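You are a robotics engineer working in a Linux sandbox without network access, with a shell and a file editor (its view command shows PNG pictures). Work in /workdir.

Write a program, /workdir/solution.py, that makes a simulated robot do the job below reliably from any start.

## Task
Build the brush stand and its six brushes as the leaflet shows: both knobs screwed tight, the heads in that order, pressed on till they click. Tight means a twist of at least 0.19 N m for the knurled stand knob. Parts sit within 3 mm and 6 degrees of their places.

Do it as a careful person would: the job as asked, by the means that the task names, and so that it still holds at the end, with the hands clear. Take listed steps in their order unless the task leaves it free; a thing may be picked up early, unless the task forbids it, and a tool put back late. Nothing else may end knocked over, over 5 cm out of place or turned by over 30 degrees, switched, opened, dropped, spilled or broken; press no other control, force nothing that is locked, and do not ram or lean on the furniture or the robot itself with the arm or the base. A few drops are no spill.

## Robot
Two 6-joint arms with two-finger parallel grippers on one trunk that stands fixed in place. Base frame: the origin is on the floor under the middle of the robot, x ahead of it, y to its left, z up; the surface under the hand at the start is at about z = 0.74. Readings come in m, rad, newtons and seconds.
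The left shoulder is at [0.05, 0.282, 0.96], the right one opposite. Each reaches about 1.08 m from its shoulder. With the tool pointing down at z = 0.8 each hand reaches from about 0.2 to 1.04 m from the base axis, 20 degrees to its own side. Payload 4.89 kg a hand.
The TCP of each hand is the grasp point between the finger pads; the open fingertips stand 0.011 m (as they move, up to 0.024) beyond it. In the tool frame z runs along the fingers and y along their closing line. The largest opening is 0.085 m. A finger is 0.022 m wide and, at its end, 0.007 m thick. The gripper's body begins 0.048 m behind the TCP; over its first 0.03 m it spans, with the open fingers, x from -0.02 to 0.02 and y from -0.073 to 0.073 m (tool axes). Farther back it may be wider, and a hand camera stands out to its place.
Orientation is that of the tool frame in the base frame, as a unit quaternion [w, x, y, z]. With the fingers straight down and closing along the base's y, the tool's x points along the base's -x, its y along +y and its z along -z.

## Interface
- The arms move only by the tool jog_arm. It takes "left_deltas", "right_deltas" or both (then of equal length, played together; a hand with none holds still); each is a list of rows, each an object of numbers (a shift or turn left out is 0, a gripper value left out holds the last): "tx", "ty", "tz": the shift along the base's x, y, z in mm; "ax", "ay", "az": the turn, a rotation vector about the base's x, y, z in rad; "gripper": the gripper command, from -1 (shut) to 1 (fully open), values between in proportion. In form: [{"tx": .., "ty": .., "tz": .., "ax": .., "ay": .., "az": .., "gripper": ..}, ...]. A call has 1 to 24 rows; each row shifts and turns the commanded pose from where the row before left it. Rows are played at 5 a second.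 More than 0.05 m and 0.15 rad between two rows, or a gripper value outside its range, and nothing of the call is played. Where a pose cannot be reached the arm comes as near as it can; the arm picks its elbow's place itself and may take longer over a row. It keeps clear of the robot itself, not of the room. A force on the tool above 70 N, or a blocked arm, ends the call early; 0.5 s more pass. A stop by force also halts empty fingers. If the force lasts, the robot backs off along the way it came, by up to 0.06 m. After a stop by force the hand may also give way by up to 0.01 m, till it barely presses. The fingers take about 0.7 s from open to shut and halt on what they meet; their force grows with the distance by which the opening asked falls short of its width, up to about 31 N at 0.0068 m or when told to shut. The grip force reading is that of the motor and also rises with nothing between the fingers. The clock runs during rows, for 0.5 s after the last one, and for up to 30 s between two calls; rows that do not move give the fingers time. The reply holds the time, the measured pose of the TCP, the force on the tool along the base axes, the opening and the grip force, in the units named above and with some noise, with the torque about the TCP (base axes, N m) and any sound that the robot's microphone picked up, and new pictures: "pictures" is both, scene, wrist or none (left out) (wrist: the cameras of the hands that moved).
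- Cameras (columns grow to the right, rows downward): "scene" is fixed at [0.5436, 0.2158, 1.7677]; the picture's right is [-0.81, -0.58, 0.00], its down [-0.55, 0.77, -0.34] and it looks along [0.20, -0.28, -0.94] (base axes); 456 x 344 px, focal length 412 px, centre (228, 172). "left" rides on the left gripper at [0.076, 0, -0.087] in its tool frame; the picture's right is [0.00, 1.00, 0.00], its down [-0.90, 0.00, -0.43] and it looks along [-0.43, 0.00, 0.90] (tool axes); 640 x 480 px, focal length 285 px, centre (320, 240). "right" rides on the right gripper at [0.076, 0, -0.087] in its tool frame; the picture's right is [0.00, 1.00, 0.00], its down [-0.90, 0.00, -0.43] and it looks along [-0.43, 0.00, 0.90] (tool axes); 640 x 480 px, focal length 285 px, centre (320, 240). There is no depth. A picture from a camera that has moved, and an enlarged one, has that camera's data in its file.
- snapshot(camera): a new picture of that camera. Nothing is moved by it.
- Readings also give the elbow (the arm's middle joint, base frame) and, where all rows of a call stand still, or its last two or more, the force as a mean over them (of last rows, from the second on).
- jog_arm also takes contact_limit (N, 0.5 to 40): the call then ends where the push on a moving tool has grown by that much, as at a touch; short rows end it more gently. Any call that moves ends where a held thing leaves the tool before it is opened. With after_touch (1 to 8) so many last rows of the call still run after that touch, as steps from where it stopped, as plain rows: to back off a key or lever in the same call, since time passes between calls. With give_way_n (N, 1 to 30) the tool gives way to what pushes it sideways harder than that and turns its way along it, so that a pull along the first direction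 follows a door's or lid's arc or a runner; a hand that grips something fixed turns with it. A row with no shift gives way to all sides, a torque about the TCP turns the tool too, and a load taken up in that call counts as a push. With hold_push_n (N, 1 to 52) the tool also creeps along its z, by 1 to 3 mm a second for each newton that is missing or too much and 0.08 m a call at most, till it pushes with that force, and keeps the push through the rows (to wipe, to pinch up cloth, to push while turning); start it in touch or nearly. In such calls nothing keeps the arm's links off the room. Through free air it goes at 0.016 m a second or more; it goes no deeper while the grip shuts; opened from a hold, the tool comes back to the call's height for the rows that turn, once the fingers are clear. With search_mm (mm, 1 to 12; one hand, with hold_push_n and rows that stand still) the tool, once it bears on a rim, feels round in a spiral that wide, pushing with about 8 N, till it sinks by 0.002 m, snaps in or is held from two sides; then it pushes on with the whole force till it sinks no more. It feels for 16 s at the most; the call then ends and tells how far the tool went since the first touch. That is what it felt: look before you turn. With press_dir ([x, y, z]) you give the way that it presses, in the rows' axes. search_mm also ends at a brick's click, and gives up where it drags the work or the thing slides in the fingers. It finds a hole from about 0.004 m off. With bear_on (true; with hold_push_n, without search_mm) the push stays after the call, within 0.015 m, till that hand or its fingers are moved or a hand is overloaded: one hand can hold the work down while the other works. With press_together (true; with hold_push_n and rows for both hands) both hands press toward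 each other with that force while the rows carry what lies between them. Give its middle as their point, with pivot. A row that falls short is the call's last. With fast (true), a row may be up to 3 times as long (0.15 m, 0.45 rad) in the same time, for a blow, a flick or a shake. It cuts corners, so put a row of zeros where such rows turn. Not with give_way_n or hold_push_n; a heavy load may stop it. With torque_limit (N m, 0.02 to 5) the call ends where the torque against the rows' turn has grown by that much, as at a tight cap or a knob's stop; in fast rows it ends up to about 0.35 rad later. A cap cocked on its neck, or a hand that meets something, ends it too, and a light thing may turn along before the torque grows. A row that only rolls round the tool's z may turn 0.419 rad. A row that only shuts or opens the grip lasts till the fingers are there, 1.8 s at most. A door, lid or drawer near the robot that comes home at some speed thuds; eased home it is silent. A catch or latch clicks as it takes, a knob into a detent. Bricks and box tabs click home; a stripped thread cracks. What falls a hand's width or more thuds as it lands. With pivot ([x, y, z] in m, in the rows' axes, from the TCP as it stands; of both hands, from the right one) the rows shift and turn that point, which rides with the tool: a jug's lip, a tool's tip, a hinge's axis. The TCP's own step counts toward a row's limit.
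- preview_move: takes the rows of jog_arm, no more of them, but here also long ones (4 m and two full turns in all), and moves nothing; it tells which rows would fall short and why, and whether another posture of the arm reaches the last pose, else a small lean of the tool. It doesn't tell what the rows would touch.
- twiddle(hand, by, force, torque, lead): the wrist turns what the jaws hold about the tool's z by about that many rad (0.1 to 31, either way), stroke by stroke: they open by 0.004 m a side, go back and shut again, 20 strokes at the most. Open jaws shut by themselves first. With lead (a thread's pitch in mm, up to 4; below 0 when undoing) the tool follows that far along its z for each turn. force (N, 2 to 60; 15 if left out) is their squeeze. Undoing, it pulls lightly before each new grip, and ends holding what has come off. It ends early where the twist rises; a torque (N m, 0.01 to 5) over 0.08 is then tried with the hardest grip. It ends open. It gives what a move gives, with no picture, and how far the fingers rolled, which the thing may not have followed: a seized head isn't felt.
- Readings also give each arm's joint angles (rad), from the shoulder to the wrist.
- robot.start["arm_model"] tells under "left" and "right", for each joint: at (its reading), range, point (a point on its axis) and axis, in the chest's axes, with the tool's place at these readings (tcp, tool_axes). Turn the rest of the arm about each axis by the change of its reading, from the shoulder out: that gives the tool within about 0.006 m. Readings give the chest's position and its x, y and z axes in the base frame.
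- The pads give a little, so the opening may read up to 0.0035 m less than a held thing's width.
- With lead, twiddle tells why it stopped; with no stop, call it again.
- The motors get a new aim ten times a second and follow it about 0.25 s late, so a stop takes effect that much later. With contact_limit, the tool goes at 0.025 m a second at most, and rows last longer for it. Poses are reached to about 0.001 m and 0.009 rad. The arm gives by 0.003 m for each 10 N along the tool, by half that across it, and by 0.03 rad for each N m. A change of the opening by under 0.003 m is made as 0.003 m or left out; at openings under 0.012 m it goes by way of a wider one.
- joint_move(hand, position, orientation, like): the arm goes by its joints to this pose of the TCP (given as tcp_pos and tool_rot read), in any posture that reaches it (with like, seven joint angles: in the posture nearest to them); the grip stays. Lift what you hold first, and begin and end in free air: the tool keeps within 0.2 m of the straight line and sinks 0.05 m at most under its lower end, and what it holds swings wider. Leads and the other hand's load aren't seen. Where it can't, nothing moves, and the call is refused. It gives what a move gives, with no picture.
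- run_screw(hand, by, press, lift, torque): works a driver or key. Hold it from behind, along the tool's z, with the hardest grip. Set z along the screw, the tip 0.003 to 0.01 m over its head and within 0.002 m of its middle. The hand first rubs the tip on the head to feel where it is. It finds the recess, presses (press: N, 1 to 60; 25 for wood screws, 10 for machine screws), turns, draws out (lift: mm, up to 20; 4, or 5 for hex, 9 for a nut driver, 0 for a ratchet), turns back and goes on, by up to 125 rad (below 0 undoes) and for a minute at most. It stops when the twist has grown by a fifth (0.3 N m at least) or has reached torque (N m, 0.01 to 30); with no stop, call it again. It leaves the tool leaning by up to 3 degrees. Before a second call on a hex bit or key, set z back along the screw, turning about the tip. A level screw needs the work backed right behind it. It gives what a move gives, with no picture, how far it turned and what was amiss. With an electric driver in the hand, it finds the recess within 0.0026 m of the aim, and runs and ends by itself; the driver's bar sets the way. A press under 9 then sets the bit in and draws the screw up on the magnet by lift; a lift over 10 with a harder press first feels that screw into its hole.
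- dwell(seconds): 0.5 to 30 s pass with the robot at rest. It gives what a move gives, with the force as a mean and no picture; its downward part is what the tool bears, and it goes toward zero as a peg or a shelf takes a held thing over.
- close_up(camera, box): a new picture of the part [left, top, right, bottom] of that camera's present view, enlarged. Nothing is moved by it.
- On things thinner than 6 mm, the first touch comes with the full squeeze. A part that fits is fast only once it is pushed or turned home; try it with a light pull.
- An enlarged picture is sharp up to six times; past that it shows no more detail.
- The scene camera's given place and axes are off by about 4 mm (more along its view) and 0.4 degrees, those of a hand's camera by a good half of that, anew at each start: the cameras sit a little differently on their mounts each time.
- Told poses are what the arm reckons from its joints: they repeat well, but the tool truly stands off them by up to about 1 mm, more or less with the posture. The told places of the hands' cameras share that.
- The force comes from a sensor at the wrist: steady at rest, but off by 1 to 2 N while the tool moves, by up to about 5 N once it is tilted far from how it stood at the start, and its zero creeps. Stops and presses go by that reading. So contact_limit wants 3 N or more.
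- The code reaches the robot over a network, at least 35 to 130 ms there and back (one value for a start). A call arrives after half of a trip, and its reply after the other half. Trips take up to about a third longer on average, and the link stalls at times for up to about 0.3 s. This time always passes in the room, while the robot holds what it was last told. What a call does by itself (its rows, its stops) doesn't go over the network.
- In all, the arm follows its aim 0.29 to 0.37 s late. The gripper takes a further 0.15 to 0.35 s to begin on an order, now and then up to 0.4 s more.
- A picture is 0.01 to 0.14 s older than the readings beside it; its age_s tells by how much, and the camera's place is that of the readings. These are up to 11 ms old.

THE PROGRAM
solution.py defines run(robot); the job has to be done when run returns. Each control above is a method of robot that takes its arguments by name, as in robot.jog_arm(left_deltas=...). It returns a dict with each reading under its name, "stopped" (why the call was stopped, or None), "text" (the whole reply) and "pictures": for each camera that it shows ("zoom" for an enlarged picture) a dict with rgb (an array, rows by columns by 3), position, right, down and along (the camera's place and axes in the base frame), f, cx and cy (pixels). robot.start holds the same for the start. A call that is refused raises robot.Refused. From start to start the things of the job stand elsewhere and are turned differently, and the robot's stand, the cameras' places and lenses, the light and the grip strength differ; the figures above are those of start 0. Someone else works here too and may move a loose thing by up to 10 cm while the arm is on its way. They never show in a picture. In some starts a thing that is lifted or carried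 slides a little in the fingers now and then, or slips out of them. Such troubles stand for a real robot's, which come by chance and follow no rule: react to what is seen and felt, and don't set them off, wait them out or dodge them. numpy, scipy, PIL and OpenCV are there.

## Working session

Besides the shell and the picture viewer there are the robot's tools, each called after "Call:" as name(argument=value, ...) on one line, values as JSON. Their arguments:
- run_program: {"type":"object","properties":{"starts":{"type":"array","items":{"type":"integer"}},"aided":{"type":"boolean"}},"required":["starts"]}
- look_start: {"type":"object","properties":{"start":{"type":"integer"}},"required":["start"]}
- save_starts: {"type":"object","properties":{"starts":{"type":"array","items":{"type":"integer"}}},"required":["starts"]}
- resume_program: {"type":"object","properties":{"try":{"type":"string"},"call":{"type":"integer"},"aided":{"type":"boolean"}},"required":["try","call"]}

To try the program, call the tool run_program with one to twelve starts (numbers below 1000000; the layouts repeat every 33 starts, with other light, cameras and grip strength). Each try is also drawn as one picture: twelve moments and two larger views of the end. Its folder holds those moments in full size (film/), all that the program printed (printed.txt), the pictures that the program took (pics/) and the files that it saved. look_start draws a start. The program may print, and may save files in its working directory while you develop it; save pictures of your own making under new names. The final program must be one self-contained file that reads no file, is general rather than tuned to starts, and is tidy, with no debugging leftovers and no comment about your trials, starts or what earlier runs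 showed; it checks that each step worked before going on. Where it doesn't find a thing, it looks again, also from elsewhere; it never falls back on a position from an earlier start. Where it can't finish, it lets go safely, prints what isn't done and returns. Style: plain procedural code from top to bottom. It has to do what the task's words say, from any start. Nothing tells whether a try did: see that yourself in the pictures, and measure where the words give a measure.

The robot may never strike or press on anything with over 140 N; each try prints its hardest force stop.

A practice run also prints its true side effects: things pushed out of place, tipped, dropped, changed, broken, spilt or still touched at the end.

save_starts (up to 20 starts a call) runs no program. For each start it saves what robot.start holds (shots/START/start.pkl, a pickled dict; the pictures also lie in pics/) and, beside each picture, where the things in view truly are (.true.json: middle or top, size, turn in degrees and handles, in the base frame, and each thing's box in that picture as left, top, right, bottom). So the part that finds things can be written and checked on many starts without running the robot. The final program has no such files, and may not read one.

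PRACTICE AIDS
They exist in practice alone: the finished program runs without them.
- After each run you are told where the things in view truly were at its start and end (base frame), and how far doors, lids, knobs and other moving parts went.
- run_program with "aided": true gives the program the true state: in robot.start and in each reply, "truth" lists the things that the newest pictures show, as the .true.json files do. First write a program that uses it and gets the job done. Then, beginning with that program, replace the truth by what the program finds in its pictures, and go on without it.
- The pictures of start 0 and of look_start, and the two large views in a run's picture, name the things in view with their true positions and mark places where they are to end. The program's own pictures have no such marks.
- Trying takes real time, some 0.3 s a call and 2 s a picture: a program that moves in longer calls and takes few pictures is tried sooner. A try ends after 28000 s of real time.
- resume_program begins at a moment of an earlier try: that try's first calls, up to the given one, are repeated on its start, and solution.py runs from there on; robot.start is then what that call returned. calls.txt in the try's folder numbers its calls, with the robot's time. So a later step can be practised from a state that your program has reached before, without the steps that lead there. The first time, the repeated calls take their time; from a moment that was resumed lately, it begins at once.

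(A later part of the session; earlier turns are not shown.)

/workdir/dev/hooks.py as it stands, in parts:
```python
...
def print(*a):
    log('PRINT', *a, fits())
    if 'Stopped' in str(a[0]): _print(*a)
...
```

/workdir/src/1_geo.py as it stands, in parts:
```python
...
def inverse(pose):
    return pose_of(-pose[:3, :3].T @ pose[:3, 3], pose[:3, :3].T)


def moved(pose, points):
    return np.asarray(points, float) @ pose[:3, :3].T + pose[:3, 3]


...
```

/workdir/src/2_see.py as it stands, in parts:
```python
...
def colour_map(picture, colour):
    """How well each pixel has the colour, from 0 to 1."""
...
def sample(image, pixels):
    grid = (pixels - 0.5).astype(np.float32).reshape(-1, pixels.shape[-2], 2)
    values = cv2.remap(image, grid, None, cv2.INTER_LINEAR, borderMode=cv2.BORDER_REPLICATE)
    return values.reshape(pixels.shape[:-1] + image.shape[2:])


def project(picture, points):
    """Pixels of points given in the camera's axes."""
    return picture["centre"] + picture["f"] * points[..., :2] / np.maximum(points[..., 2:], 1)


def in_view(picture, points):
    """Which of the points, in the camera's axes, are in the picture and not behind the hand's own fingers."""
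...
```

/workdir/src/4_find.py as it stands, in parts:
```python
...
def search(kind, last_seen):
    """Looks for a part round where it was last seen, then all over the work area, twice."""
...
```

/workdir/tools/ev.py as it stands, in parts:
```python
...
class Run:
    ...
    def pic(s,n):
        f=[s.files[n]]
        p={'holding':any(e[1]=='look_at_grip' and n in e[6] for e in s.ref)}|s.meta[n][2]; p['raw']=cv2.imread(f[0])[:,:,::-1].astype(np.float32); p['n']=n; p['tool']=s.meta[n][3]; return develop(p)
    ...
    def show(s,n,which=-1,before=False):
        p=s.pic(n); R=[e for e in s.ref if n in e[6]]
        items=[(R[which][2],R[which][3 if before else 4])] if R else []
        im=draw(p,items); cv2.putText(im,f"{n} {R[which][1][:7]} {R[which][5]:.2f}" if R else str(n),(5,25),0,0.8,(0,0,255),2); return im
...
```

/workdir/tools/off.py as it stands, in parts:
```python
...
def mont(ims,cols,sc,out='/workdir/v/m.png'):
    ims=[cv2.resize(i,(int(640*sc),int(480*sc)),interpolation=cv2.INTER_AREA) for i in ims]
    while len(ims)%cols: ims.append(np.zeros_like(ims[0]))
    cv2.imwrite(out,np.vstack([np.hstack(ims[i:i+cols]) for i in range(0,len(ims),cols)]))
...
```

```bash
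cd /workdir; cat src/7_build.py; cat dev/hooks.py; cat tools/build.sh; cat tools/sum.py; cat tools/ev.py
```

```text
# ---------------------------------------------------------------- Building

def screw_tight(way):
    hand = way["hand"]
    for _ in range(6):
        text = call("twiddle", hand=hand, by=31, torque=TIGHT, lead=THREAD_PITCH)["text"]
        if "rose to the torque" in text:
            return True
        if "nothing" in text:
            break
    return False


def click_on(way):
    """Presses the held head down until it clicks, taking a new grip if the fingers slide on it."""
    hand, clicks = way["hand"], way["clicks"]
    for _ in range(3):
        start = tool(hand)
        if ROBOT["clicks"] == clicks:
            feel(hand, (HEAD_SEAT - 8 - held_pose(way)[2, 3]) * Z, 24, 1)
        if ROBOT["clicks"] > clicks:
            return True
        set_jaws(hand, way["held"] + 8)
        follow(hand, [start])
        set_jaws(hand, 0)
    return False


def in_place(part, target, high=2):
    off = part["pose"][:3, 3] - target[:3, 3]
    return np.hypot(*off[:2]) < 2.8 and -2 < off[2] < high and part["pose"][:3, 2] @ target[:3, 2] > np.cos(np.radians(5))


def sighted(hand, kind, target):
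    """The target, moved to where the hand's camera finds the studs or the spigot that take the part."""
    under = "handle" if kind in HEADS else "post"
    holders = [part for part in PARTS if part["built"] and part["kind"] == under
               and (kind == "rail" or abs(part["pose"][1, 3] - target[1, 3]) < 10)]
    if kind == "knob":
        holders = [{"kind": "stud", "pose": target, "built": True, "score": 1}]
    if kind in ("post", "handle") or not all([inspect(hand, holder) for holder in holders]):
        return target
    tops = np.array([moved(holder["pose"], SHAPES[holder["kind"]]["size"] * Z) for holder in holders])
    swing = np.degrees(np.arctan2(tops[-1, 0] - tops[0, 0], tops[0, 1] - tops[-1, 1])) if kind == "rail" else 0
    return pose_of((*tops.mean(axis=0)[:2], target[2, 3]), turn(Z, swing))


def put_on(part, way, target):
    """Brings a part to its place, makes it fast and lets go of it. One that already sits there is only made fast."""
    hand, kind, way["clicks"] = way["hand"], part["kind"], ROBOT["clicks"]
    if kind in HEADS + ["knob"] and in_place(part, target, 9):
        grasp(part, way)
    else:
        seat = sighted(hand, kind, target)
        take(part, way)
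        placed = placing(kind, way, seat, obstacles(PARTS))
        if not placed:
            raise Setback(f"the {kind} cannot be brought to its place as it is held")
        lower_in(way, placed[0], *FITS[kind])
    fast = screw_tight(way) if kind == "knob" else click_on(way) if kind in HEADS else True
    let_go(way, fast, target[2, 3])


def fit(kind, target):
    """One attempt at fitting a part of that kind; tells whether it is in its place."""
    spot = target[:3, 3]
    there = [part for part in PARTS if part["built"] and part["kind"] == kind and np.linalg.norm(part["pose"][:3, 3] - spot) < 20]
    if not there and not loose(kind):
        search(kind, spot)
    part = min(there or loose(kind), key=lambda part: np.linalg.norm((place_of(part) - spot) * (3, 1, 0) + 300 * X)
               - 999 * in_place(part, target, 12))
    hand = nearer_hand(spot)
    if not there:
        way = prepare(part, lambda hands: plan_fitting(part, target, hands))
        if not way and not get_at(part):
            raise Setback(f"the {kind} cannot be got at")
        if not way:
            return False
        hand = way["hand"]
        put_on(part, way, target)
    if not (inspect(hand, part) and part["built"] and in_place(part, target)):
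        part.update(built=False, measured=None)
        raise Setback(f"the {kind} does not sit as it should")
    return True


def steps():
    """The leaflet's steps as (kind, place). The handles go in from the end that is farthest from their rack."""
    jobs = [("post", y, HOLE_FLOOR) for y in POST_HOLES] + [("rail", 0, RAIL_SEAT)] + [("knob", y, RAIL_TOP) for y in POST_HOLES[::-1]]
    jobs += [("handle", y, HOLE_FLOOR) for y in HANDLE_HOLES[::-1]] + [(kind, y, HEAD_SEAT) for kind, y in zip(HEADS, HANDLE_HOLES)]
    return [(kind, pose_of((0, y, z))) for kind, y, z in jobs]


def shut_in(part):
    """Whether the growing stand would put a part out of the hands' reach."""
    return not can_be_taken(part, [{"kind": kind, "pose": pose} for kind, pose in steps()
                                   if part["kind"] in HEADS or kind in ("post", "rail")])


def clear_ahead():
    """Moves one of the parts that the stand would shut in; tells whether no more can be done."""
    for part in filter(shut_in, loose("knob", *HEADS)):
        measure(nearer_hand(place_of(part)), part)
        if shut_in(part) and get_at(part):
            return False
    return True


def get_to_know():
    first = find_base()
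    for hand in (first, other(first)):
        make_room(hand)
        if not (calibrate(hand) or calibrate(hand)):
            raise Setback(f"the {hand} camera cannot make out the base")
        survey(hand, HEADS + ["knob"], lambda: False)
    return True


def stand_clear():
    for hand in SIDE:
        park(hand)
    return True


def run(robot):
    ROBOT.update(controls=robot, reply=robot.start)
    left_to_do = steps()
    ready = persist(2, get_to_know)
    while ready and left_to_do:
        kind, target = left_to_do[0]
        if kind in ("post", "handle") and not any(part["built"] and part["kind"] == kind for part in PARTS):
            persist(8, clear_ahead)
        ready = persist(10, fit, kind, target)
        if ready:
            left_to_do.pop(0)
    persist(3, stand_clear)
    if left_to_do:
        print("Stopped. Not done: " + ", ".join(kind for kind, _ in left_to_do))


# ======== DEV HOOKS
import pickle, time, traceback, base64
np.set_printoptions(precision=1, suppress=True, linewidth=190)
DEV = {"n": 0, "log": None, "ev": None, "depth": 0, "truth": [], "cpu": 0, "fits": []}
_print = print
def log(*a):
    if not DEV["log"]: DEV["log"] = open('log.txt', 'w', buffering=1)
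    t = ROBOT.get("reply", {}).get("time_s", 0)
    DEV["log"].write(f"{DEV['n']:4d} {t:6.0f} " + ' ' * DEV["depth"] + ' '.join(map(str, a)) + '\n')
def print(*a):
    log('PRINT', *a, fits())
    if 'Stopped' in str(a[0]): _print(*a)
def event(*a):
    if not DEV["ev"]: DEV["ev"] = open('events.pk', 'wb')
    pickle.dump(a, DEV["ev"]); DEV["ev"].flush()
_call = call
def call(control, **k):
    DEV["n"] += 1
    r = _call(control, **k)
    if r.get("truth"): DEV["truth"] = r["truth"]
    t = r.get("text", "")
    for line in t.split('\n'):
        if 'heard' in line or 'sound' in line: log('HEARD', line[:150])
    if r.get("stopped") and 'contact_limit' not in k or control == 'twiddle': log('STOP', control, str(r.get("stopped"))[:150], '|', t.split('\n')[0][:200] if control == 'twiddle' else '')
    elif r.get("stopped") and 'changed by as much' not in str(r["stopped"]): log('STOP', str(r["stopped"])[:150])
    return r
_photograph = photograph
def photograph(hand, *a):
    p = _photograph(hand, *a); p["n"] = DEV["n"]
    event("pic", DEV["n"], {k: p[k] for k in ('hand', 'f', 'opening', 'centre', 'told', 'holding')}, tool(hand))
    return p
def desc(kind, pose):
    a = pose[:3, 2]
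    if kind == 'rail': return f"{pose[:3,3]} yaw{1000*pose[0,1]*np.sign(pose[1,1]):.1f} z{1000*a[:2]}"
    return f"{pose[:3,3]} h{np.degrees(np.arctan2(a[1], a[0])):.0f} l{np.degrees(np.arccos(np.clip(a[2],-1,1))):.1f}"
_refine = refine
def refine(kind, pose, pictures, spread, *a, **k):
    out = _refine(kind, pose, pictures, spread, *a, **k)
    import sys
    who = sys._getframe(1).f_code.co_name
    if who != 'recognise':
        event("refine", who, kind, pose, out[0], out[1], [p["n"] for p in pictures], spread, a, k)
        if who != 'inspect': DEV["fits"].append(f"{out[1]:.2f}{out[0][:3, 3] - sys._getframe(1).f_locals.get('before', pose)[:3, 3]}{np.degrees(np.linalg.norm(out[0][:3, 2] - pose[:3, 2])):.1f}")
    return out
def traced(name, before=None, after=None):
    f = globals()[name]
    def g(*a, **k):
        if before:
            s = before(*a, **k)
            if s is not None: log(name, s)
        DEV["depth"] += 1; t0 = time.process_time()
        try: r = f(*a, **k)
        finally: DEV["depth"] -= 1
        if after:
            s = after(r, *a, **k)
            if s is not None: log(name, '->', s, f"cpu{time.process_time()-t0:.1f}" if time.process_time() - t0 > 3 else '')
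        return r
    globals()[name] = g
def dway(w):
    if not w: return None
    g = inverse(w["grip"]); return f"{w['hand']} cost{w['cost']:.1f} tcp{g[:3,3]} tilt{np.degrees(np.arccos(np.clip(-g[2,2],-1,1))):.0f} held{w['held']:.1f} w{w['width']:.0f}"
def dparts(): 
    for p in loose("knob", *HEADS): log('  part', p['kind'], f"{p['score']:.2f}", desc(p['kind'], p['pose']))
def snap(kind, target):
    event("state", DEV["n"], pickle.dumps((PARTS, STAND, MOUNT, WHITE, HELD, ROBOT["clicks"])), kind, target[1, 3])
    return f"{kind} y{target[1,3]:.0f} ======"
def cal_after(r, h):
    event("cal", STAND, MOUNT, WHITE); return f"{h} {r} {STAND[h][:3,3]} {1000*STAND[h][1,0]:.1f} {MOUNT[h][:3,3]} {WHITE[h]}"
def tl(h):
    p = tool(h); return f"tool{p[:3,3]} z{100*p[:3,2]} y{100*p[:3,1]}"
traced('calibrate', None, cal_after)
traced('get_to_know', None, lambda r: dparts())
traced('fit', snap, lambda r, *a: r)
traced('inspect', None, lambda r, h, p: f"{h} {p['kind']} {r} {p['score']:.2f} {desc(p['kind'], p['pose'])}")
traced('plan_fitting', None, lambda r, p, t, hs: f"{list(hs)} {dway(r)}" if len(hs) == 1 or not r else None)
traced('plan_shifting', None, lambda r, p, hs: f"{p['kind']} {list(hs)} {dway(r)}")
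traced('plan_pushing', None, lambda r, p: f"{p['kind']} {r and (r[0], r[1][:3,3], r[2])}")
traced('search', lambda k, s: f"{k} {s}", lambda r, k, s: [desc(k, p['pose']) for p in loose(k)])
traced('grasp', None, lambda r, p, w: f"{fits()} open{opening(w['hand']):.1f} {tl(w['hand'])}")
traced('sighted', None, lambda r, h, k, t: desc(k, r) if r is not t else None)
traced('press', None, lambda r, h, f: f"{desc(HELD[h]['part']['kind'], held_pose(HELD[h]))} F{np.array(ROBOT['reply'][h+'_wrist_force'])} open{opening(h):.1f}" if h in HELD else None)
traced('click_on', None, lambda r, w: f"{r} {desc(w['part']['kind'], held_pose(w))} open{opening(w['hand']):.1f}")
traced('screw_tight', None, lambda r, w: f"{r} {tl(w['hand'])}")
traced('set_down', None, lambda r, w, p: f"{w['part']['kind']} {desc(w['part']['kind'], w['part']['pose'])} for {desc(w['part']['kind'], p)}")
traced('push', lambda p, h, pose, s: f"{p['kind']} {h} {s}")
def fits():
    s = ' '.join(DEV["fits"]); DEV["fits"].clear(); return s
_lag = look_at_grip
def look_at_grip(w):
    g = w["grip"]
    try: _lag(w)
    finally: log('grip', 'CHANGED' if w["grip"] is not g else '', fits(), desc(w['part']['kind'], held_pose(w)) if w["grip"] is not g else '')
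_follow = follow
def follow(h, poses, *a):
    try: _follow(h, poses, *a)
    finally:
        e = poses[-1][:3, 3] - tool(h)[:3, 3]
        if np.linalg.norm(e) > 3.5: log('SHORT', h, e, tl(h), f"reach{reach(h, poses[-1]):.0f}")
traced('recover', lambda: '')
traced('get_at', lambda p: p['kind'])
_run = run
RESUME = None
#RESUME
def run(robot):
    global get_to_know, steps
    try:
        if RESUME:
            n, blob, kind, y = pickle.loads(base64.b64decode(RESUME))
            ROBOT.update(controls=robot); DEV["n"] = n; call("dwell", seconds=0.5); robot.start = ROBOT["reply"]
            P, S, M, W, H, c = pickle.loads(blob); PARTS[:] = P; STAND.update(S); MOUNT.update(M); WHITE.update(W); HELD.update(H); ROBOT["clicks"] = c
            event("cal", STAND, MOUNT, WHITE)
            _steps, first = steps, [True]
            def steps():
                s = _steps()
                if first[0]:
                    first[0] = False
                    return s[[i for i, (k, t) in enumerate(s) if k == kind and abs(t[1, 3] - y) < 1][0]:]
                return s
            get_to_know = lambda: True
        _run(robot)
        log('END')
    except Exception:
        log(traceback.format_exc()); raise
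#!/bin/bash
# build.sh [dev|final]   |  build.sh resume RUN CALL
cd /workdir
case "${1:-dev}" in
 final) cat src/[0-9]_*.py > solution.py;;
 dev) cat src/[0-9]_*.py dev/hooks.py $2 > solution.py;;
 resume) cat src/[0-9]_*.py dev/hooks.py $4 > solution.py; python3 - "$2" "$3" <<'P'
import sys,pickle,base64
f=open(f'/workdir/runs/{sys.argv[1]}/events.pk','rb')
while True:
    e=pickle.load(f)
    if e[0]=='state' and e[1]==int(sys.argv[2]): break
s=open('/workdir/solution.py').read().replace('#RESUME','RESUME = %r'%base64.b64encode(pickle.dumps(e[1:])))
open('/workdir/solution.py','w').write(s); print('resume at',e[1],e[3],e[4])
P
;;
esac
python3 -m pyflakes solution.py 2>/dev/null | head; python3 -c "import ast;ast.parse(open('/workdir/solution.py').read())"
import sys,glob,re,os
pat=sys.argv[1] if len(sys.argv)>1 else sorted(os.listdir('/workdir/runs'))[-1][:3]
for d in sorted(glob.glob(f'/workdir/runs/{pat}*')):
    if not os.path.exists(d+'/log.txt'): continue
    L=open(d+'/log.txt').read().split('\n'); out=[]; cur=None; last=None
    for l in L:
        m=re.match(r'\s*(\d+)\s+(\d+) +(.*)',l)
        if not m:
            if l.strip(): out.append('\n   !'+l[:150])
            continue
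        n,t,s=m.groups()
        if s.startswith('fit ') and '======' in s:
            k=s.split(); name=k[1][:4]+re.search(r'y(-?\d+)',s).group(1)
            if name!=cur: out.append(f' {name}@{n}'); cur=name
            else: out.append(f'/{n}')
        elif s.startswith('press'): out.append('.')
        elif 'CHANGED' in s: out.append('{slid'+re.search(r'\[(.*?)\]',s).group(1).split()[-1]+'}')
        elif s.startswith('PRINT'):
            x=s[6:].replace('Setback: ','').replace('the ','')[:70]
            if x!=last: out.append(f'\n   #{n} {x}')
            last=x; continue
        elif s.startswith('set_down'): out.append(f'[down {s.split()[2][:4]}]')
        elif s.startswith('push '): out.append(f'[push {s.split()[1][:4]}@{n}]')
        elif s.startswith('HEARD') and 'snap' not in s: out.append(f'<{s[13:]}@{n}>')
        elif s.startswith('SHORT'): out.append(f'<short@{n}>')
        elif s.startswith('click_on -> False') or s.startswith('screw_tight -> False'): out.append(f'<notfast@{n}>')
        elif s.startswith('calibrate -> ') and 'False' in s: out.append('<calfail>')
        elif s.startswith('END'): out.append(f' END {t}s')
    np_=sum(' part ' in l for l in L[:14])
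    print(os.path.basename(d),f'found{np_}',''.join(out).replace('hand','h').replace('post','p'))
import sys,glob,pickle,os
exec(open('/workdir/tools/off.py').read())
def events(run):
    f=open(f'/workdir/runs/{run}/events.pk','rb'); out=[]
    while True:
        try: out.append(pickle.load(f))
        except Exception: return out
class Run:
    def __init__(s,run):
        if not os.path.exists(f'/workdir/runs/{run}'): run=os.path.basename(sorted(glob.glob(f'/workdir/runs/{run}*'))[-1])
        s.run=run; s.E=events(run); s.meta={e[1]:e for e in s.E if e[0]=='pic'}; s.ref=[e for e in s.E if e[0]=='refine']; s.use()
        fs=sorted((f for f in glob.glob(f'/workdir/runs/{run}/pics/*.png') if not os.path.basename(f).startswith('000')),key=lambda f:int(os.path.basename(f).split('_')[0])); s.files=dict(zip(sorted(s.meta)[::-1],fs[::-1])); assert len(fs)>=len(s.meta),(len(fs),len(s.meta))
    def use(s):
        c=[e for e in s.E if e[0]=='cal'][-1]; STAND.update(c[1]); MOUNT.update(c[2]); WHITE.update(c[3])
    def pic(s,n):
        f=[s.files[n]]
        p={'holding':any(e[1]=='look_at_grip' and n in e[6] for e in s.ref)}|s.meta[n][2]; p['raw']=cv2.imread(f[0])[:,:,::-1].astype(np.float32); p['n']=n; p['tool']=s.meta[n][3]; return develop(p)
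    def state(s,n):
        e=[e for e in s.E if e[0]=='state' and e[1]<=n][-1]; P,S,M,W,H,c=pickle.loads(e[2]); PARTS[:]=P; return e[1:2]+e[3:]
    def show(s,n,which=-1,before=False):
        p=s.pic(n); R=[e for e in s.ref if n in e[6]]
        items=[(R[which][2],R[which][3 if before else 4])] if R else []
        im=draw(p,items); cv2.putText(im,f"{n} {R[which][1][:7]} {R[which][5]:.2f}" if R else str(n),(5,25),0,0.8,(0,0,255),2); return im
def dway(w):
    if not w: return None
    g = inverse(w["grip"]); return f"{w['hand']} cost{w['cost']:.1f} tcp{g[:3,3]} tilt{np.degrees(np.arccos(np.clip(-g[2,2],-1,1))):.0f} held{w['held']:.1f} w{w['width']:.0f} {w['place'][:3,3] if 'place' in w else ''}"
def why(hand,part,fitting,top=12,depth=3.5):
    boxes=obstacles(others(part)); rows=[]
    for cost,crossing,held in crossings(part['kind'],fitting):
        pose=part['pose']@crossing; pose=shifted(pose,(depth-fingertip(held))*pose[:3,2])
        if pose[2,2]<-0.4 and abs(pose[2,1])<0.6:
            P=body_points(hand,pose,held+6); H=np.where(distances(P,boxes)<=1.5,P[:,2:]-boxes[:,5],999); i,j=np.unravel_index(H.argmin(),H.shape)
            rows.append((min(reachable(hand,pose,45)/5,H.min()),f"reach{reachable(hand,pose,45):.0f} room{H.min():.1f} z{pose[:3,2]} y{pose[:3,1]} at{crossing[:3,3]} held{held:.0f} pt{moved(inverse(pose),P[i])} box{boxes[j]}"))
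    for r in sorted(rows,key=lambda r:-r[0])[:top]: print(r[1])
if __name__=='__main__':
    r=Run(sys.argv[1]); ims=[]
    for a in sys.argv[4:]:
        n,*m=a.split(':'); m=m[0] if m else ''
        ims.append(cv2.cvtColor(r.pic(int(n))['raw'].astype(np.uint8),cv2.COLOR_RGB2BGR) if m=='r' else r.show(int(n),int(m.strip('b') or -1),m.endswith('b')))
    mont(ims,int(sys.argv[2]),float(sys.argv[3]))
```

```bash
cd /workdir; cut -c1-170 runs/029_start1/log.txt | head -40; python3 tools/sum.py 029
```

```text
  19     28  calibrate -> left True [920.2  49.7 781.1] -2.5 [1.1 5.4 1.2] [255.  254.9 254.7] 
  66     77  calibrate -> right True [920.3  50.6 777.6] -0.3 [ 1.8  2.  -2. ] [75.7 72.6 67.9] 
 109    105   part knob 0.99 [ -95.5 -343.6  -19.7] h84 l0.2
 109    105   part blending head 0.92 [-208.6 -293.5  -11.1] h-53 l90.4
 109    105   part concealer head 0.86 [-183.3  -52.1  -11.6] h82 l87.8
 109    105 fit post y155 ======
 109    105  plan_fitting -> ['left', 'right'] None 
 113    115  inspect -> right post False 0.19 [  70. -252.  -20.] h0 l0.0 
 113    115  search post [  70. -252.    8.]
 132    118  search -> ['[  70. -308.  -20.] h0 l0.0', '[  5.4 -55.9   7.5] h90 l88.8', '[ -34.3 -309.   -19.9] h66 l0.7', '[ 117.6 -293.5  -12.3] h89 l89.5', '[ 118.6 -2
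 132    118 PRINT Setback: the post was not where it had been 
 132    118 recover 
 132    118 fit post y155 ======
 137    134  inspect -> left post False 0.15 [  5.4 -55.9   7.5] h90 l88.8 
 137    134  search post [  5.2 -27.9   8.1]
 179    169  search -> ['[  70. -308.  -20.] h0 l0.0', '[ -34.3 -309.   -19.9] h66 l0.7', '[ -34.8 -252.   -19.8] h2 l0.7', '[ 122.3 -101.4  -13.4] h83 l87.0', '[  8.3 -7
 179    169 PRINT Setback: the post was not where it had been 
 179    169 recover 
 179    169 fit post y155 ======
 184    185  inspect -> left post False 0.04 [  8.3 -79.    7.8] h90 l89.7 
 184    185  search post [  8.1 -51.    8. ]
 215    200  search -> ['[  70. -308.  -20.] h0 l0.0', '[ -34.3 -309.   -19.9] h66 l0.7', '[ -34.8 -252.   -19.8] h2 l0.7', '[ 115.5 -293.   -11.9] h88 l90.4', '[ 116.9 -
 215    200 PRINT Setback: the post was not where it had been 
 215    200 recover 
 215    200 fit post y155 ======
 220    215  inspect -> left post False 0.22 [ 5.3 29.5  7.8] h90 l89.6 
 220    215  search post [ 5.2 57.5  8. ]
 264    253  search -> ['[  70. -308.  -20.] h0 l0.0', '[ -34.3 -309.   -19.9] h66 l0.7', '[ -34.8 -252.   -19.8] h2 l0.7', '[ 115.5 -293.   -11.9] h88 l90.4', '[ 116.9 -
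 264    253 PRINT Setback: the post was not where it had been 
 264    253 recover 
 264    253 fit post y155 ======
 269    269  inspect -> left post False 0.33 [  8.2 -57.6   7.4] h90 l88.7 
 269    269  search post [  7.9 -29.6   8. ]
 314    306  search -> ['[  70. -308.  -20.] h0 l0.0', '[ -34.3 -309.   -19.9] h66 l0.7', '[ -34.8 -252.   -19.8] h2 l0.7', '[ 116.9 -244.1  -12.1] h89 l89.7', '[ 112.4 -
 314    306 PRINT Setback: the post was not where it had been 
 314    306 recover 
 314    306 fit post y155 ======
 319    321  inspect -> left post False 0.27 [  8.3 -76.    7.7] h90 l89.3 
 319    321  search post [  8.1 -48.    8. ]
 369    360  search -> ['[  70. -308.  -20.] h0 l0.0', '[ -34.3 -309.   -19.9] h66 l0.7', '[ -34.8 -252.   -19.8] h2 l0.7', '[ 112.4 -147.6  -11.8] h82 l90.3', '[ 123.5 -
029_start1 found3  p155@109
   #132 p was not where it had been /132/179/215/264/314/369/428/482/519
   #551 Stopped. Not done: p, p, rail, knob, knob, hle, hle, hl END 539s
029_start14 found8 [push powd@114][push powd@124] p155@134. p-155@158. rail0@182
   #201 rail does not sit well in fingers [down rail]/206
   #221 rail has moved 0.27[ 0.1  0.3 -0. ]0.0/223
   #237 rail has moved 0.30[ 0.  -0.1 -0. ]0.0/239
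   #253 rail has moved 0.28[ 0.3  0.1 -0. ]0.0/255
   #269 rail has moved 0.32[ 0.1  0.5 -0. ]0.0/271
   #285 rail has moved 0.28[ 0.   0.2 -0. ]0.0/287
   #301 rail has moved 0.32[ 0.3  0.  -0. ]0.0/303
   #317 rail has moved 0.33[ 0.2 -0.  -0. ]0.0/319
   #333 rail has moved 0.29[ 0. -0. -0.]0.0/335
   #349 rail has moved 0.32[-0.1 -0.  -0. ]0.0
   #352 Stopped. Not done: rail, knob, knob, hle, hle, hle, hle, h END 659s
029_start29 found8  p155@101. p-155@124. rail0@148{slid-1.5}. knob-155@180{slid-5.6}. knob155@210{slid2.6}[down knob]/225{slid-3.5}[down knob]/242[down knob]/265[down knob]/286. h-110@317. h-66@342. h-22@366. h22@392{slid2.2}. h66@416. h110@440{slid2.7}. powd110@463. blus66@492. buff22@521.<short@549> high-22@553. blen-66@584.<short@609> conc-110@613.<short@639> END 1430s
029_start9 found8  p155@95. p-155@119. rail0@142{slid-0.9}. knob-155@174. knob155@203[push knob@207]/212[push knob@216]/221[push knob@225]/230[push knob@234]/239
   #248 knob was not where it had been /248[push knob@252]/257[push knob@261]/266[push knob@270]/277[push knob@283]/288
   #299 Stopped. Not done: knob, hle, hle, hle, hle, hle, hl END 688s
```

```bash
cd /workdir; awk '$1>=195 && $1<=290' runs/029_start29/log.txt | cut -c1-170
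```

```text
 195    250  grip CHANGED 0.97[-0.  -0.3 -5.6]0.0 [-184.4 -197.8   19.7] h-94 l0.2
 197    253  grip  0.93[-0.   0.2 -0.1]0.0 
 201    259  press -> [  -0.1 -155.1   59.7] h-143 l0.0 F[0.8 1.3 1.1] open25.5 
 202    325   STOP twiddle None | time_s: 324.6
 203    389   STOP twiddle None | time_s: 389.4
 204    435   STOP twiddle the twist at the wrist rose to the torque asked for | time_s: 435.0
 204    435  screw_tight -> True tool[   0.2 -155.1   85.2] z[  -0.1   -0.6 -100. ] y[18.9 98.2 -0.6] 
 210    445  inspect -> right knob True 0.85 [  -0.1 -154.8   52.7] h0 l0.0 
 210    445 fit -> True 
 210    445 fit knob y155 ======
 210    445  plan_fitting -> ['left', 'right'] None 
 214    454  inspect -> right knob True 1.00 [ 108.7 -379.5  -25.5] h-84 l87.6 
 214    454  plan_fitting -> ['right'] None 
 214    454  plan_fitting -> ['left'] None 
 214    454  get_at knob
 214    454   plan_shifting -> knob ['left', 'right'] right cost1.9 tcp[-14.4  -0.   19.1] tilt55 held25.5 w40 
 214    454   plan_shifting -> knob ['right'] right cost1.9 tcp[-14.4  -0.   19.1] tilt55 held25.5 w40 
 219    467   grasp -> 0.96[ 0.  -0.3  0. ]0.4 open26.0 tool[ 110.5 -397.6  -10.2] z[ -5.8  54.  -84. ] y[99.5 10.3 -0.2] 
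 221    468   grip CHANGED 0.49[-0.3 -0.2  2.6]0.0 [ 108.4 -379.3   22.7] h-84 l87.6
 225    479   set_down -> knob [-173.8   -5.    -3.9] h0 l89.8 for [-174.    -4.6   -6.3] h0 l90.0 
 225    479 fit -> False 
 225    479 fit knob y155 ======
 225    479  plan_fitting -> ['left', 'right'] None 
 230    493  inspect -> right knob True 1.00 [-174.1   -4.3   -7.3] h-1 l86.2 
 230    493  plan_fitting -> ['right'] None 
 230    493  plan_fitting -> ['left'] None 
 230    493  get_at knob
 230    493   plan_shifting -> knob ['left', 'right'] right cost0.4 tcp[-12.4   0.   21.4] tilt45 held25.5 w34 
 230    493   plan_shifting -> knob ['right'] right cost0.4 tcp[-12.4   0.   21.4] tilt45 held25.5 w34 
 235    507   grasp -> 0.85[ 0.2 -0.2  0. ]0.0 open26.0 tool[-155.    -5.2    6.3] z[-66.1   0.2 -75. ] y[  0.5 100.   -0.2] 
 237    508   grip CHANGED 0.56[ 0.   0.3 -3.5]0.0 [-173.7   -4.7   34. ] h-0 l86.2
 242    523   set_down -> knob [-156.   189.1   -7.4] h179 l89.9 for [-156.   190.4   -6.3] h180 l90.0 
 242    523 fit -> False cpu6.0
 242    523 fit knob y155 ======
 242    523  plan_fitting -> ['left', 'right'] None 
 249    543  inspect -> left knob True 0.99 [-154.8  190.4   -7.5] h179 l87.3 
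 249    543  plan_fitting -> ['left'] None 
 249    543  plan_fitting -> ['right'] None 
 249    543  get_at knob
 249    543   plan_shifting -> knob ['left', 'right'] right cost0.4 tcp[-13.1   0.   22.1] tilt45 held25.5 w40 cpu5.1
 254    560   inspect -> right knob True 1.00 [-154.9  190.4   -7.8] h-179 l86.2 
 254    560   plan_shifting -> knob ['right'] right cost0.4 tcp[-13.1   0.   22.1] tilt45 held25.5 w40 cpu3.3
 259    572   grasp -> 0.95[-0. -0.  0.]0.4 open26.0 tool[-176.7  190.5    6.3] z[ 65.6   1.2 -75.5] y[ -1.4 100.    0.3] 
 261    573   grip  0.90[ 0.   0.1 -0.9]0.0 
 265    580   set_down -> knob [-155.8  234.8   -6.7] h-180 l90.2 for [-156.   235.4   -6.3] h180 l90.0 
 265    580 fit -> False cpu9.8
 265    580 fit knob y155 ======
 265    580  plan_fitting -> ['left', 'right'] None 
 270    591  inspect -> left knob True 1.00 [-153.9  235.8   -8.3] h-179 l86.4 
 270    591  plan_fitting -> ['left'] None 
 270    591  plan_fitting -> ['right'] None 
 270    591  get_at knob
 270    591   plan_shifting -> knob ['left', 'right'] right cost1.0 tcp[-10.3   0.   26.8] tilt30 held25.5 w40 
 275    606   inspect -> right knob True 1.00 [-153.8  235.5   -8.2] h-179 l86.6 
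 275    606   plan_shifting -> knob ['right'] right cost1.0 tcp[-10.3   0.   26.8] tilt30 held25.5 w40 
 280    617   grasp -> 0.91[-0.6  0.1  0. ]0.1 open26.0 tool[-179.3  235.1    4.1] z[ 83.6   0.8 -54.9] y[ -0.9 100.   -0. ] 
 282    618   grip  0.97[-0.   0.1  0.4]0.0 
 286    628   set_down -> knob [-164.6  281.2  -20. ] h0 l0.0 for [-165.   280.4  -19. ] h0 l0.0 
 286    628 fit -> False cpu5.1
 286    628 fit knob y155 ======
```

```bash
cd /workdir; ls runs/029_start1/pics | head -12; python3 tools/ev.py 029_start1 3 0.7 2:r 5:r 9:r 13:r 17:r 58:r 2>&1 | tail -3; python3 - <<'P'
exec(open('/workdir/tools/ev.py').read().split("if __name__")[0])
r=Run('029_start1'); print([(n,r.meta[n][2]['hand'][0]) for n in sorted(r.meta)][:50])
P
```

```text
000_left.json
000_left.png
000_right.json
000_right.png
000_scene.json
000_scene.png
004_left.json
004_left.png
006_zoom.json
006_zoom.png
009_zoom.json
009_zoom.png
    f=[s.files[n]]
       ~~~~~~~^^^
KeyError: 2
[(3, 'l'), (5, 'l'), (7, 'l'), (9, 'l'), (11, 'l'), (13, 'l'), (15, 'l'), (17, 'l'), (19, 'l'), (21, 'l'), (22, 'l'), (23, 'l'), (24, 'l'), (26, 'l'), (27, 'l'), (28, 'l'), (29, 'l'), (30, 'l'), (31, 'l'), (32, 'l'), (33, 'l'), (34, 'l'), (35, 'l'), (37, 'l'), (38, 'l'), (39, 'l'), (40, 'l'), (41, 'l'), (42, 'l'), (44, 'l'), (45, 'l'), (46, 'l'), (48, 'l'), (49, 'l'), (52, 'r'), (54, 'r'), (56, 'r'), (58, 'r'), (60, 'r'), (62, 'r'), (64, 'r'), (66, 'r'), (68, 'r'), (69, 'r'), (70, 'r'), (71, 'r'), (72, 'r'), (73, 'r'), (74, 'r'), (75, 'r')]
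```

```bash
cd /workdir; python3 tools/ev.py 029_start1 3 0.7 3:r 5:r 9:r 21:r 26:r 58:r 2>&1 | tail -3
```

```text
(no output)
```

View /workdir/v/m.png

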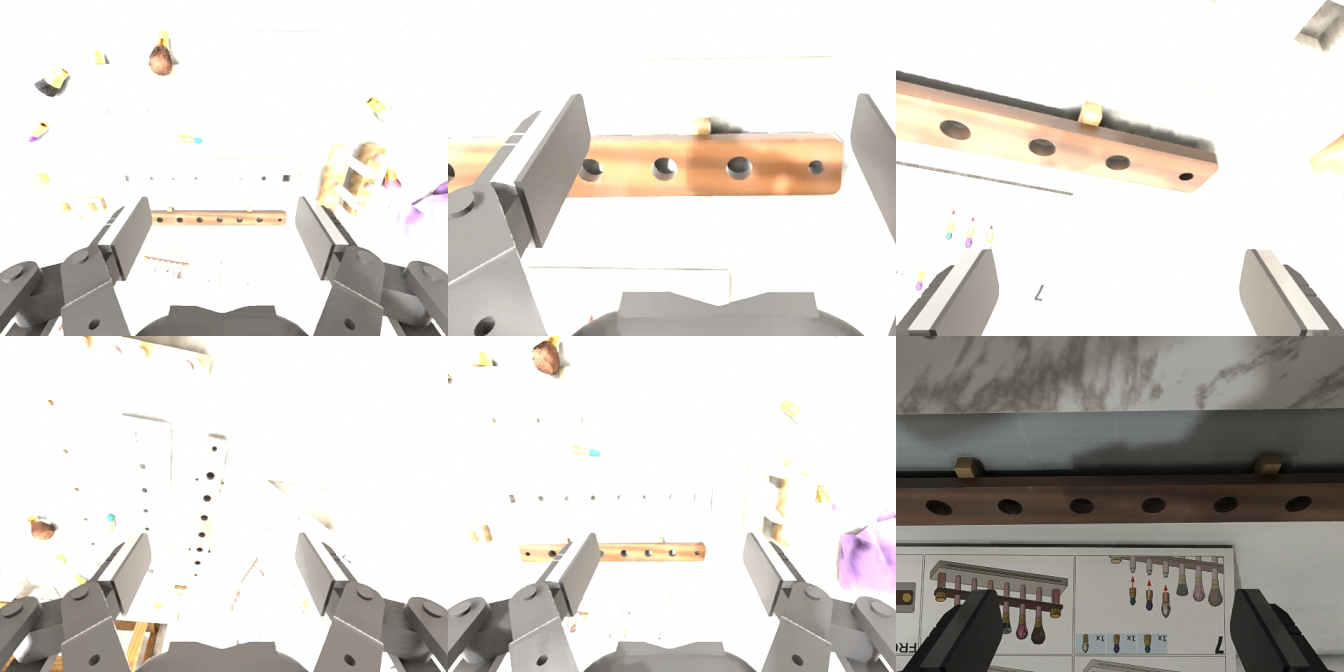

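```bash
cd /workdir; awk '$1>=180 && $1<=223' runs/029_start14/log.txt | cut -c1-170; grep -h calibrate runs/02[5-9]*/log.txt | cut -c13-120; python3 - <<'P'
exec(open('/workdir/tools/ev.py').read().split("if __name__")[0])
r=Run('029_start14'); print([(e[1],e[2],e[6],round(e[5],2)) for e in r.ref if 182<e[6][0]<225])
P
```

```text
 182    328  inspect -> right post True 0.87 [  -0.1 -154.8   -9.7] h-49 l0.6 
 182    328 fit -> True 
 182    328 fit rail y0 ======
 186    336  inspect -> right rail True 0.52 [104.8   0.2 -10. ] yaw-1.8 z[24.7 -0.4] 
 186    336  plan_fitting -> ['right'] right cost1.3 tcp[ -0.  -10.7  16.7] tilt40 held36.0 w50 
 190    343   inspect -> right post True 0.85 [ -0.2 154.6  -9.7] h31 l0.1 
 194    349   inspect -> right post True 0.87 [  -0.  -154.8  -10. ] h-48 l0.6 
 194    349  sighted -> [ 0.2 -0.4 45. ] yaw-2.1 z[0. 0.] 
 199    361  grasp -> 0.49[ 0.2 -0.6 -0. ]0.0 open36.0 tool[104.9 -11.    7.8] z[ -1.8  64.2 -76.6] y[-100.     0.5    2.7] 
 201    362  grip  0.22[ 0.   0.  -1.6]0.2 
 201    362 PRINT Setback: the rail does not sit well in the fingers 
 201    362 recover 
 206    373  set_down -> rail [105.    0.3  -9.9] yaw-3.6 z[25.4 -1.6] for [104.8   0.2 -10. ] yaw-1.8 z[24.7 -0.4] 
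 206    373 fit rail y0 ======
 211    385  inspect -> left rail True 0.64 [105.6   0.2  -9.8] yaw-9.7 z[19.  -0.5] 
 211    385  plan_fitting -> ['left'] left cost1.2 tcp[ 0.  10.7 16.7] tilt40 held36.0 w50 
 215    392   inspect -> left post True 0.94 [ -0.3 155.   -9.8] h-66 l0.2 
 219    399   inspect -> left post True 0.90 [   0.  -155.    -9.8] h-57 l0.4 
 219    399  sighted -> [ 0.1 -0.3 45. ] yaw-1.3 z[0. 0.] 
 221    404 PRINT Setback: the rail has moved 0.27[ 0.1  0.3 -0. ]0.0
 221    404 recover 
 223    409 fit rail y0 ======
 calibrate -> left True [815.9  -0.1 778.1] -0.4 [-0.2 -1.2  1.3] [189.1 198.3 201.8] 
 calibrate -> right True [815.9  -0.1 778.2] -0.0 [-1.   1.2 -1.9] [168.5 173.3 176.1] 
 calibrate -> left True [920.2  49.7 781.1] -2.5 [1.1 5.4 1.2] [255.  254.9 254.7] 
 calibrate -> right True [920.3  50.6 777.6] -0.3 [ 1.8  2.  -2. ] [75.7 72.6 67.9] 
 calibrate -> left True [816.6   0.1 779.1] -0.1 [-1.9 -0.7  3.8] [158.4 160.5 149.3] 
 calibrate -> right True [815.7   0.5 778.2] 1.1 [-1.5  0.1 -0.5] [150.7 143.9 128.2] 
 calibrate -> left True [ 815.8 -100.4  778.8] 0.7 [-0.7 -0.5  6.1] [167.5 164.3 153.9] 
 calibrate -> right True [ 815.7 -100.1  777.1] -0.3 [-0.6 -1.5 -8.2] [149.4 146.2 138.7] 
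 calibrate -> left True [815.4  -0.7 778.1] -2.3 [ 2.1 -1.1 -1.3] [154.7 160.6 149. ] 
 calibrate -> right True [815.9  -0.1 778.8] 0.5 [-0.5  0.5 -7.5] [147.  146.9 134.3] 
[('inspect', 'rail', [184, 186], np.float32(0.52)), ('inspect', 'post', [188, 190], np.float32(0.85)), ('inspect', 'post', [192, 194], np.float32(0.87)), ('grasp', 'rail', [196], np.float32(0.49)), ('look_at_grip', 'rail', [201], np.float32(0.22)), ('inspect', 'rail', [209, 211], np.float32(0.64)), ('inspect', 'post', [213, 215], np.float32(0.94)), ('inspect', 'post', [217, 219], np.float32(0.9)), ('grasp', 'rail', [221], np.float32(0.27))]
```

```bash
cd /workdir; python3 - <<'P'
exec(open('/workdir/tools/ev.py').read().split("if __name__")[0])
r=Run('029_start14'); ims=[]
for n in (184,201,221):
    p=r.pic(n); ims.append(r.show(n))
for n in (184,201,221):
    p=r.pic(n); ims.append(cv2.cvtColor((255*colour_map(p,'walnut')).astype(np.uint8),cv2.COLOR_GRAY2BGR))
    e=[e for e in r.ref if n in e[6]][0]
    pts=np.array([(x,y,8) for x in(-13,13) for y in range(-160,161,20)],float); q=moved(inverse(p['camera'])@e[4],pts); ok=in_view(p,q)
    print(n,np.round(sample(p['hsv'],project(p,q))[ok][::3],2).tolist())
mont(ims,3,0.7)
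P
```

```text
184 [[22.079999923706055, 0.4099999964237213, 0.5400000214576721], [23.0, 0.4099999964237213, 0.4699999988079071], [21.850000381469727, 0.38999998569488525, 0.2800000011920929], [22.59000015258789, 0.4000000059604645, 0.3100000023841858], [22.600000381469727, 0.4300000071525574, 0.5199999809265137], [23.100000381469727, 0.3799999952316284, 0.47999998927116394], [22.729999542236328, 0.38999998569488525, 0.5600000023841858], [23.010000228881836, 0.3700000047683716, 0.5099999904632568], [21.68000030517578, 0.27000001072883606, 0.3400000035762787], [22.479999542236328, 0.3400000035762787, 0.36000001430511475], [22.899999618530273, 0.3700000047683716, 0.5199999809265137]]
201 [[25.0, 0.5, 0.25], [24.31999969482422, 0.6399999856948853, 0.1599999964237213], [22.15999984741211, 0.41999998688697815, 0.4300000071525574], [17.850000381469727, 0.2199999988079071, 0.6399999856948853], [18.860000610351562, 0.1599999964237213, 0.7099999785423279], [25.280000686645508, 0.6299999952316284, 0.23000000417232513], [25.09000015258789, 0.09000000357627869, 0.4399999976158142], [19.760000228881836, 0.11999999731779099, 0.6100000143051147], [19.5, 0.14000000059604645, 0.6899999976158142], [16.110000610351562, 0.15000000596046448, 0.7099999785423279]]
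221 [[19.940000534057617, 0.1899999976158142, 0.6299999952316284], [22.059999465942383, 0.1899999976158142, 0.6600000262260437], [17.219999313354492, 0.17000000178813934, 0.550000011920929], [18.3700008392334, 0.12999999523162842, 0.3799999952316284], [26.020000457763672, 0.5799999833106995, 0.23999999463558197], [21.530000686645508, 0.23000000417232513, 0.6800000071525574], [19.360000610351562, 0.23999999463558197, 0.6100000143051147], [14.600000381469727, 0.2199999988079071, 0.49000000953674316], [23.790000915527344, 0.3700000047683716, 0.23999999463558197]]
```

View /workdir/v/m.png

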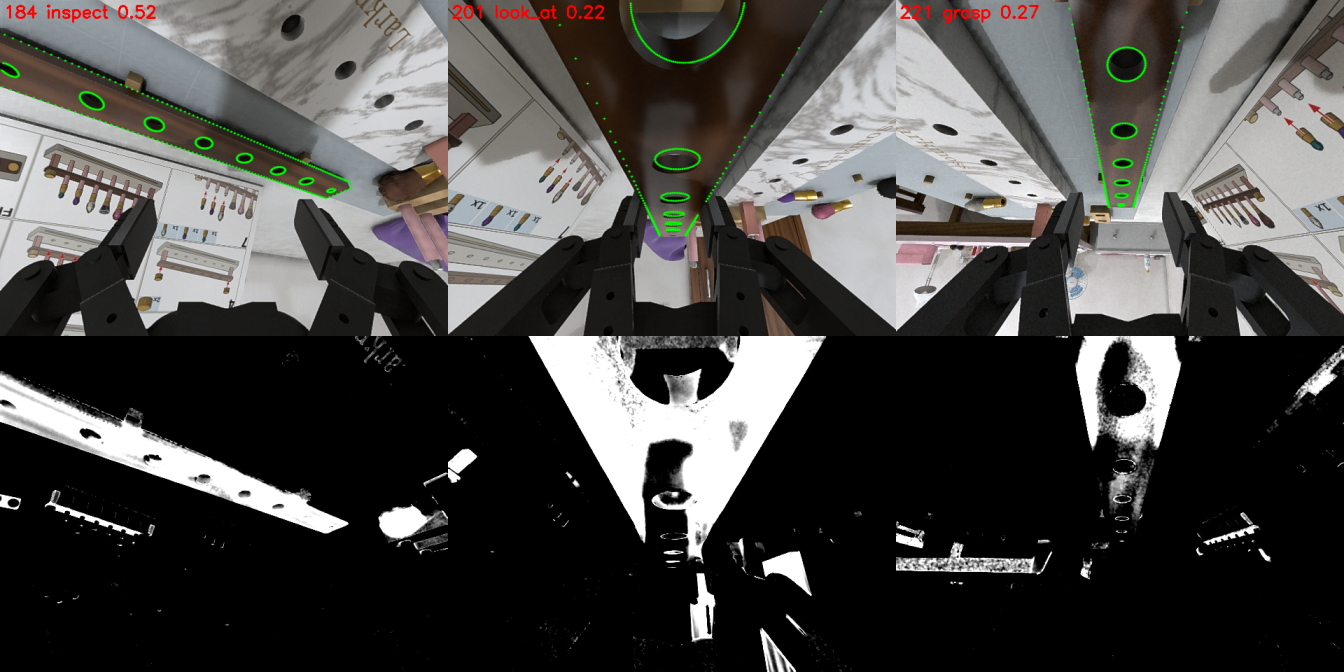

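```bash
cd /workdir; python3 - <<'P'
import glob,cv2,numpy as np,re
rows=[]
for f in glob.glob('shots/*/pics/*.png')+glob.glob('runs/*/pics/000_*.png'):
    s=int(re.search(r'(?:shots/|start)(\d+)',f).group(1)); cam=f.split('_')[-1][:-4]
    im=cv2.imread(f).astype(float); rows.append((s,cam,int(np.percentile(im.mean(2),80)),round((im.max(2)>250).mean(),2)))
rows=sorted(set(rows),key=lambda r:r[2])
for cam in('left','right','scene'):
    R=[r for r in rows if r[1]==cam]; print(cam,len(R),[(r[0],r[2]) for r in R[:5]],'...',[(r[0],r[2],r[3]) for r in R[-7:]])
print(sorted({r[0] for r in rows}))
P
```

```text
left 54 [(206, 120), (6, 120), (22, 125), (28, 125), (210, 125)] ... [(3, 171, np.float64(0.0)), (215, 171, np.float64(0.0)), (25, 173, np.float64(0.0)), (26, 183, np.float64(0.0)), (24, 191, np.float64(0.0)), (1, 255, np.float64(0.81)), (1, 255, np.float64(0.76))]
right 53 [(12, 120), (210, 121), (216, 122), (17, 123), (206, 124)] ... [(24, 162, np.float64(0.0)), (2, 163, np.float64(0.0)), (215, 167, np.float64(0.0)), (26, 168, np.float64(0.03)), (133, 171, np.float64(0.0)), (211, 180, np.float64(0.0)), (18, 185, np.float64(0.04))]
scene 55 [(6, 116), (17, 123), (34, 126), (22, 128), (12, 129)] ... [(207, 166, np.float64(0.01)), (18, 168, np.float64(0.0)), (5, 171, np.float64(0.0)), (24, 176, np.float64(0.0)), (3, 180, np.float64(0.0)), (2, 181, np.float64(0.01)), (0, 183, np.float64(0.0))]
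[0, 1, 2, 3, 4, 5, 6, 7, 8, 9, 10, 11, 12, 13, 14, 15, 16, 17, 18, 19, 20, 21, 22, 23, 24, 25, 26, 27, 28, 29, 30, 31, 32, 34, 67, 100, 133, 201, 202, 203, 204, 205, 206, 207, 208, 209, 210, 211, 212, 213, 214, 215, 216]
```

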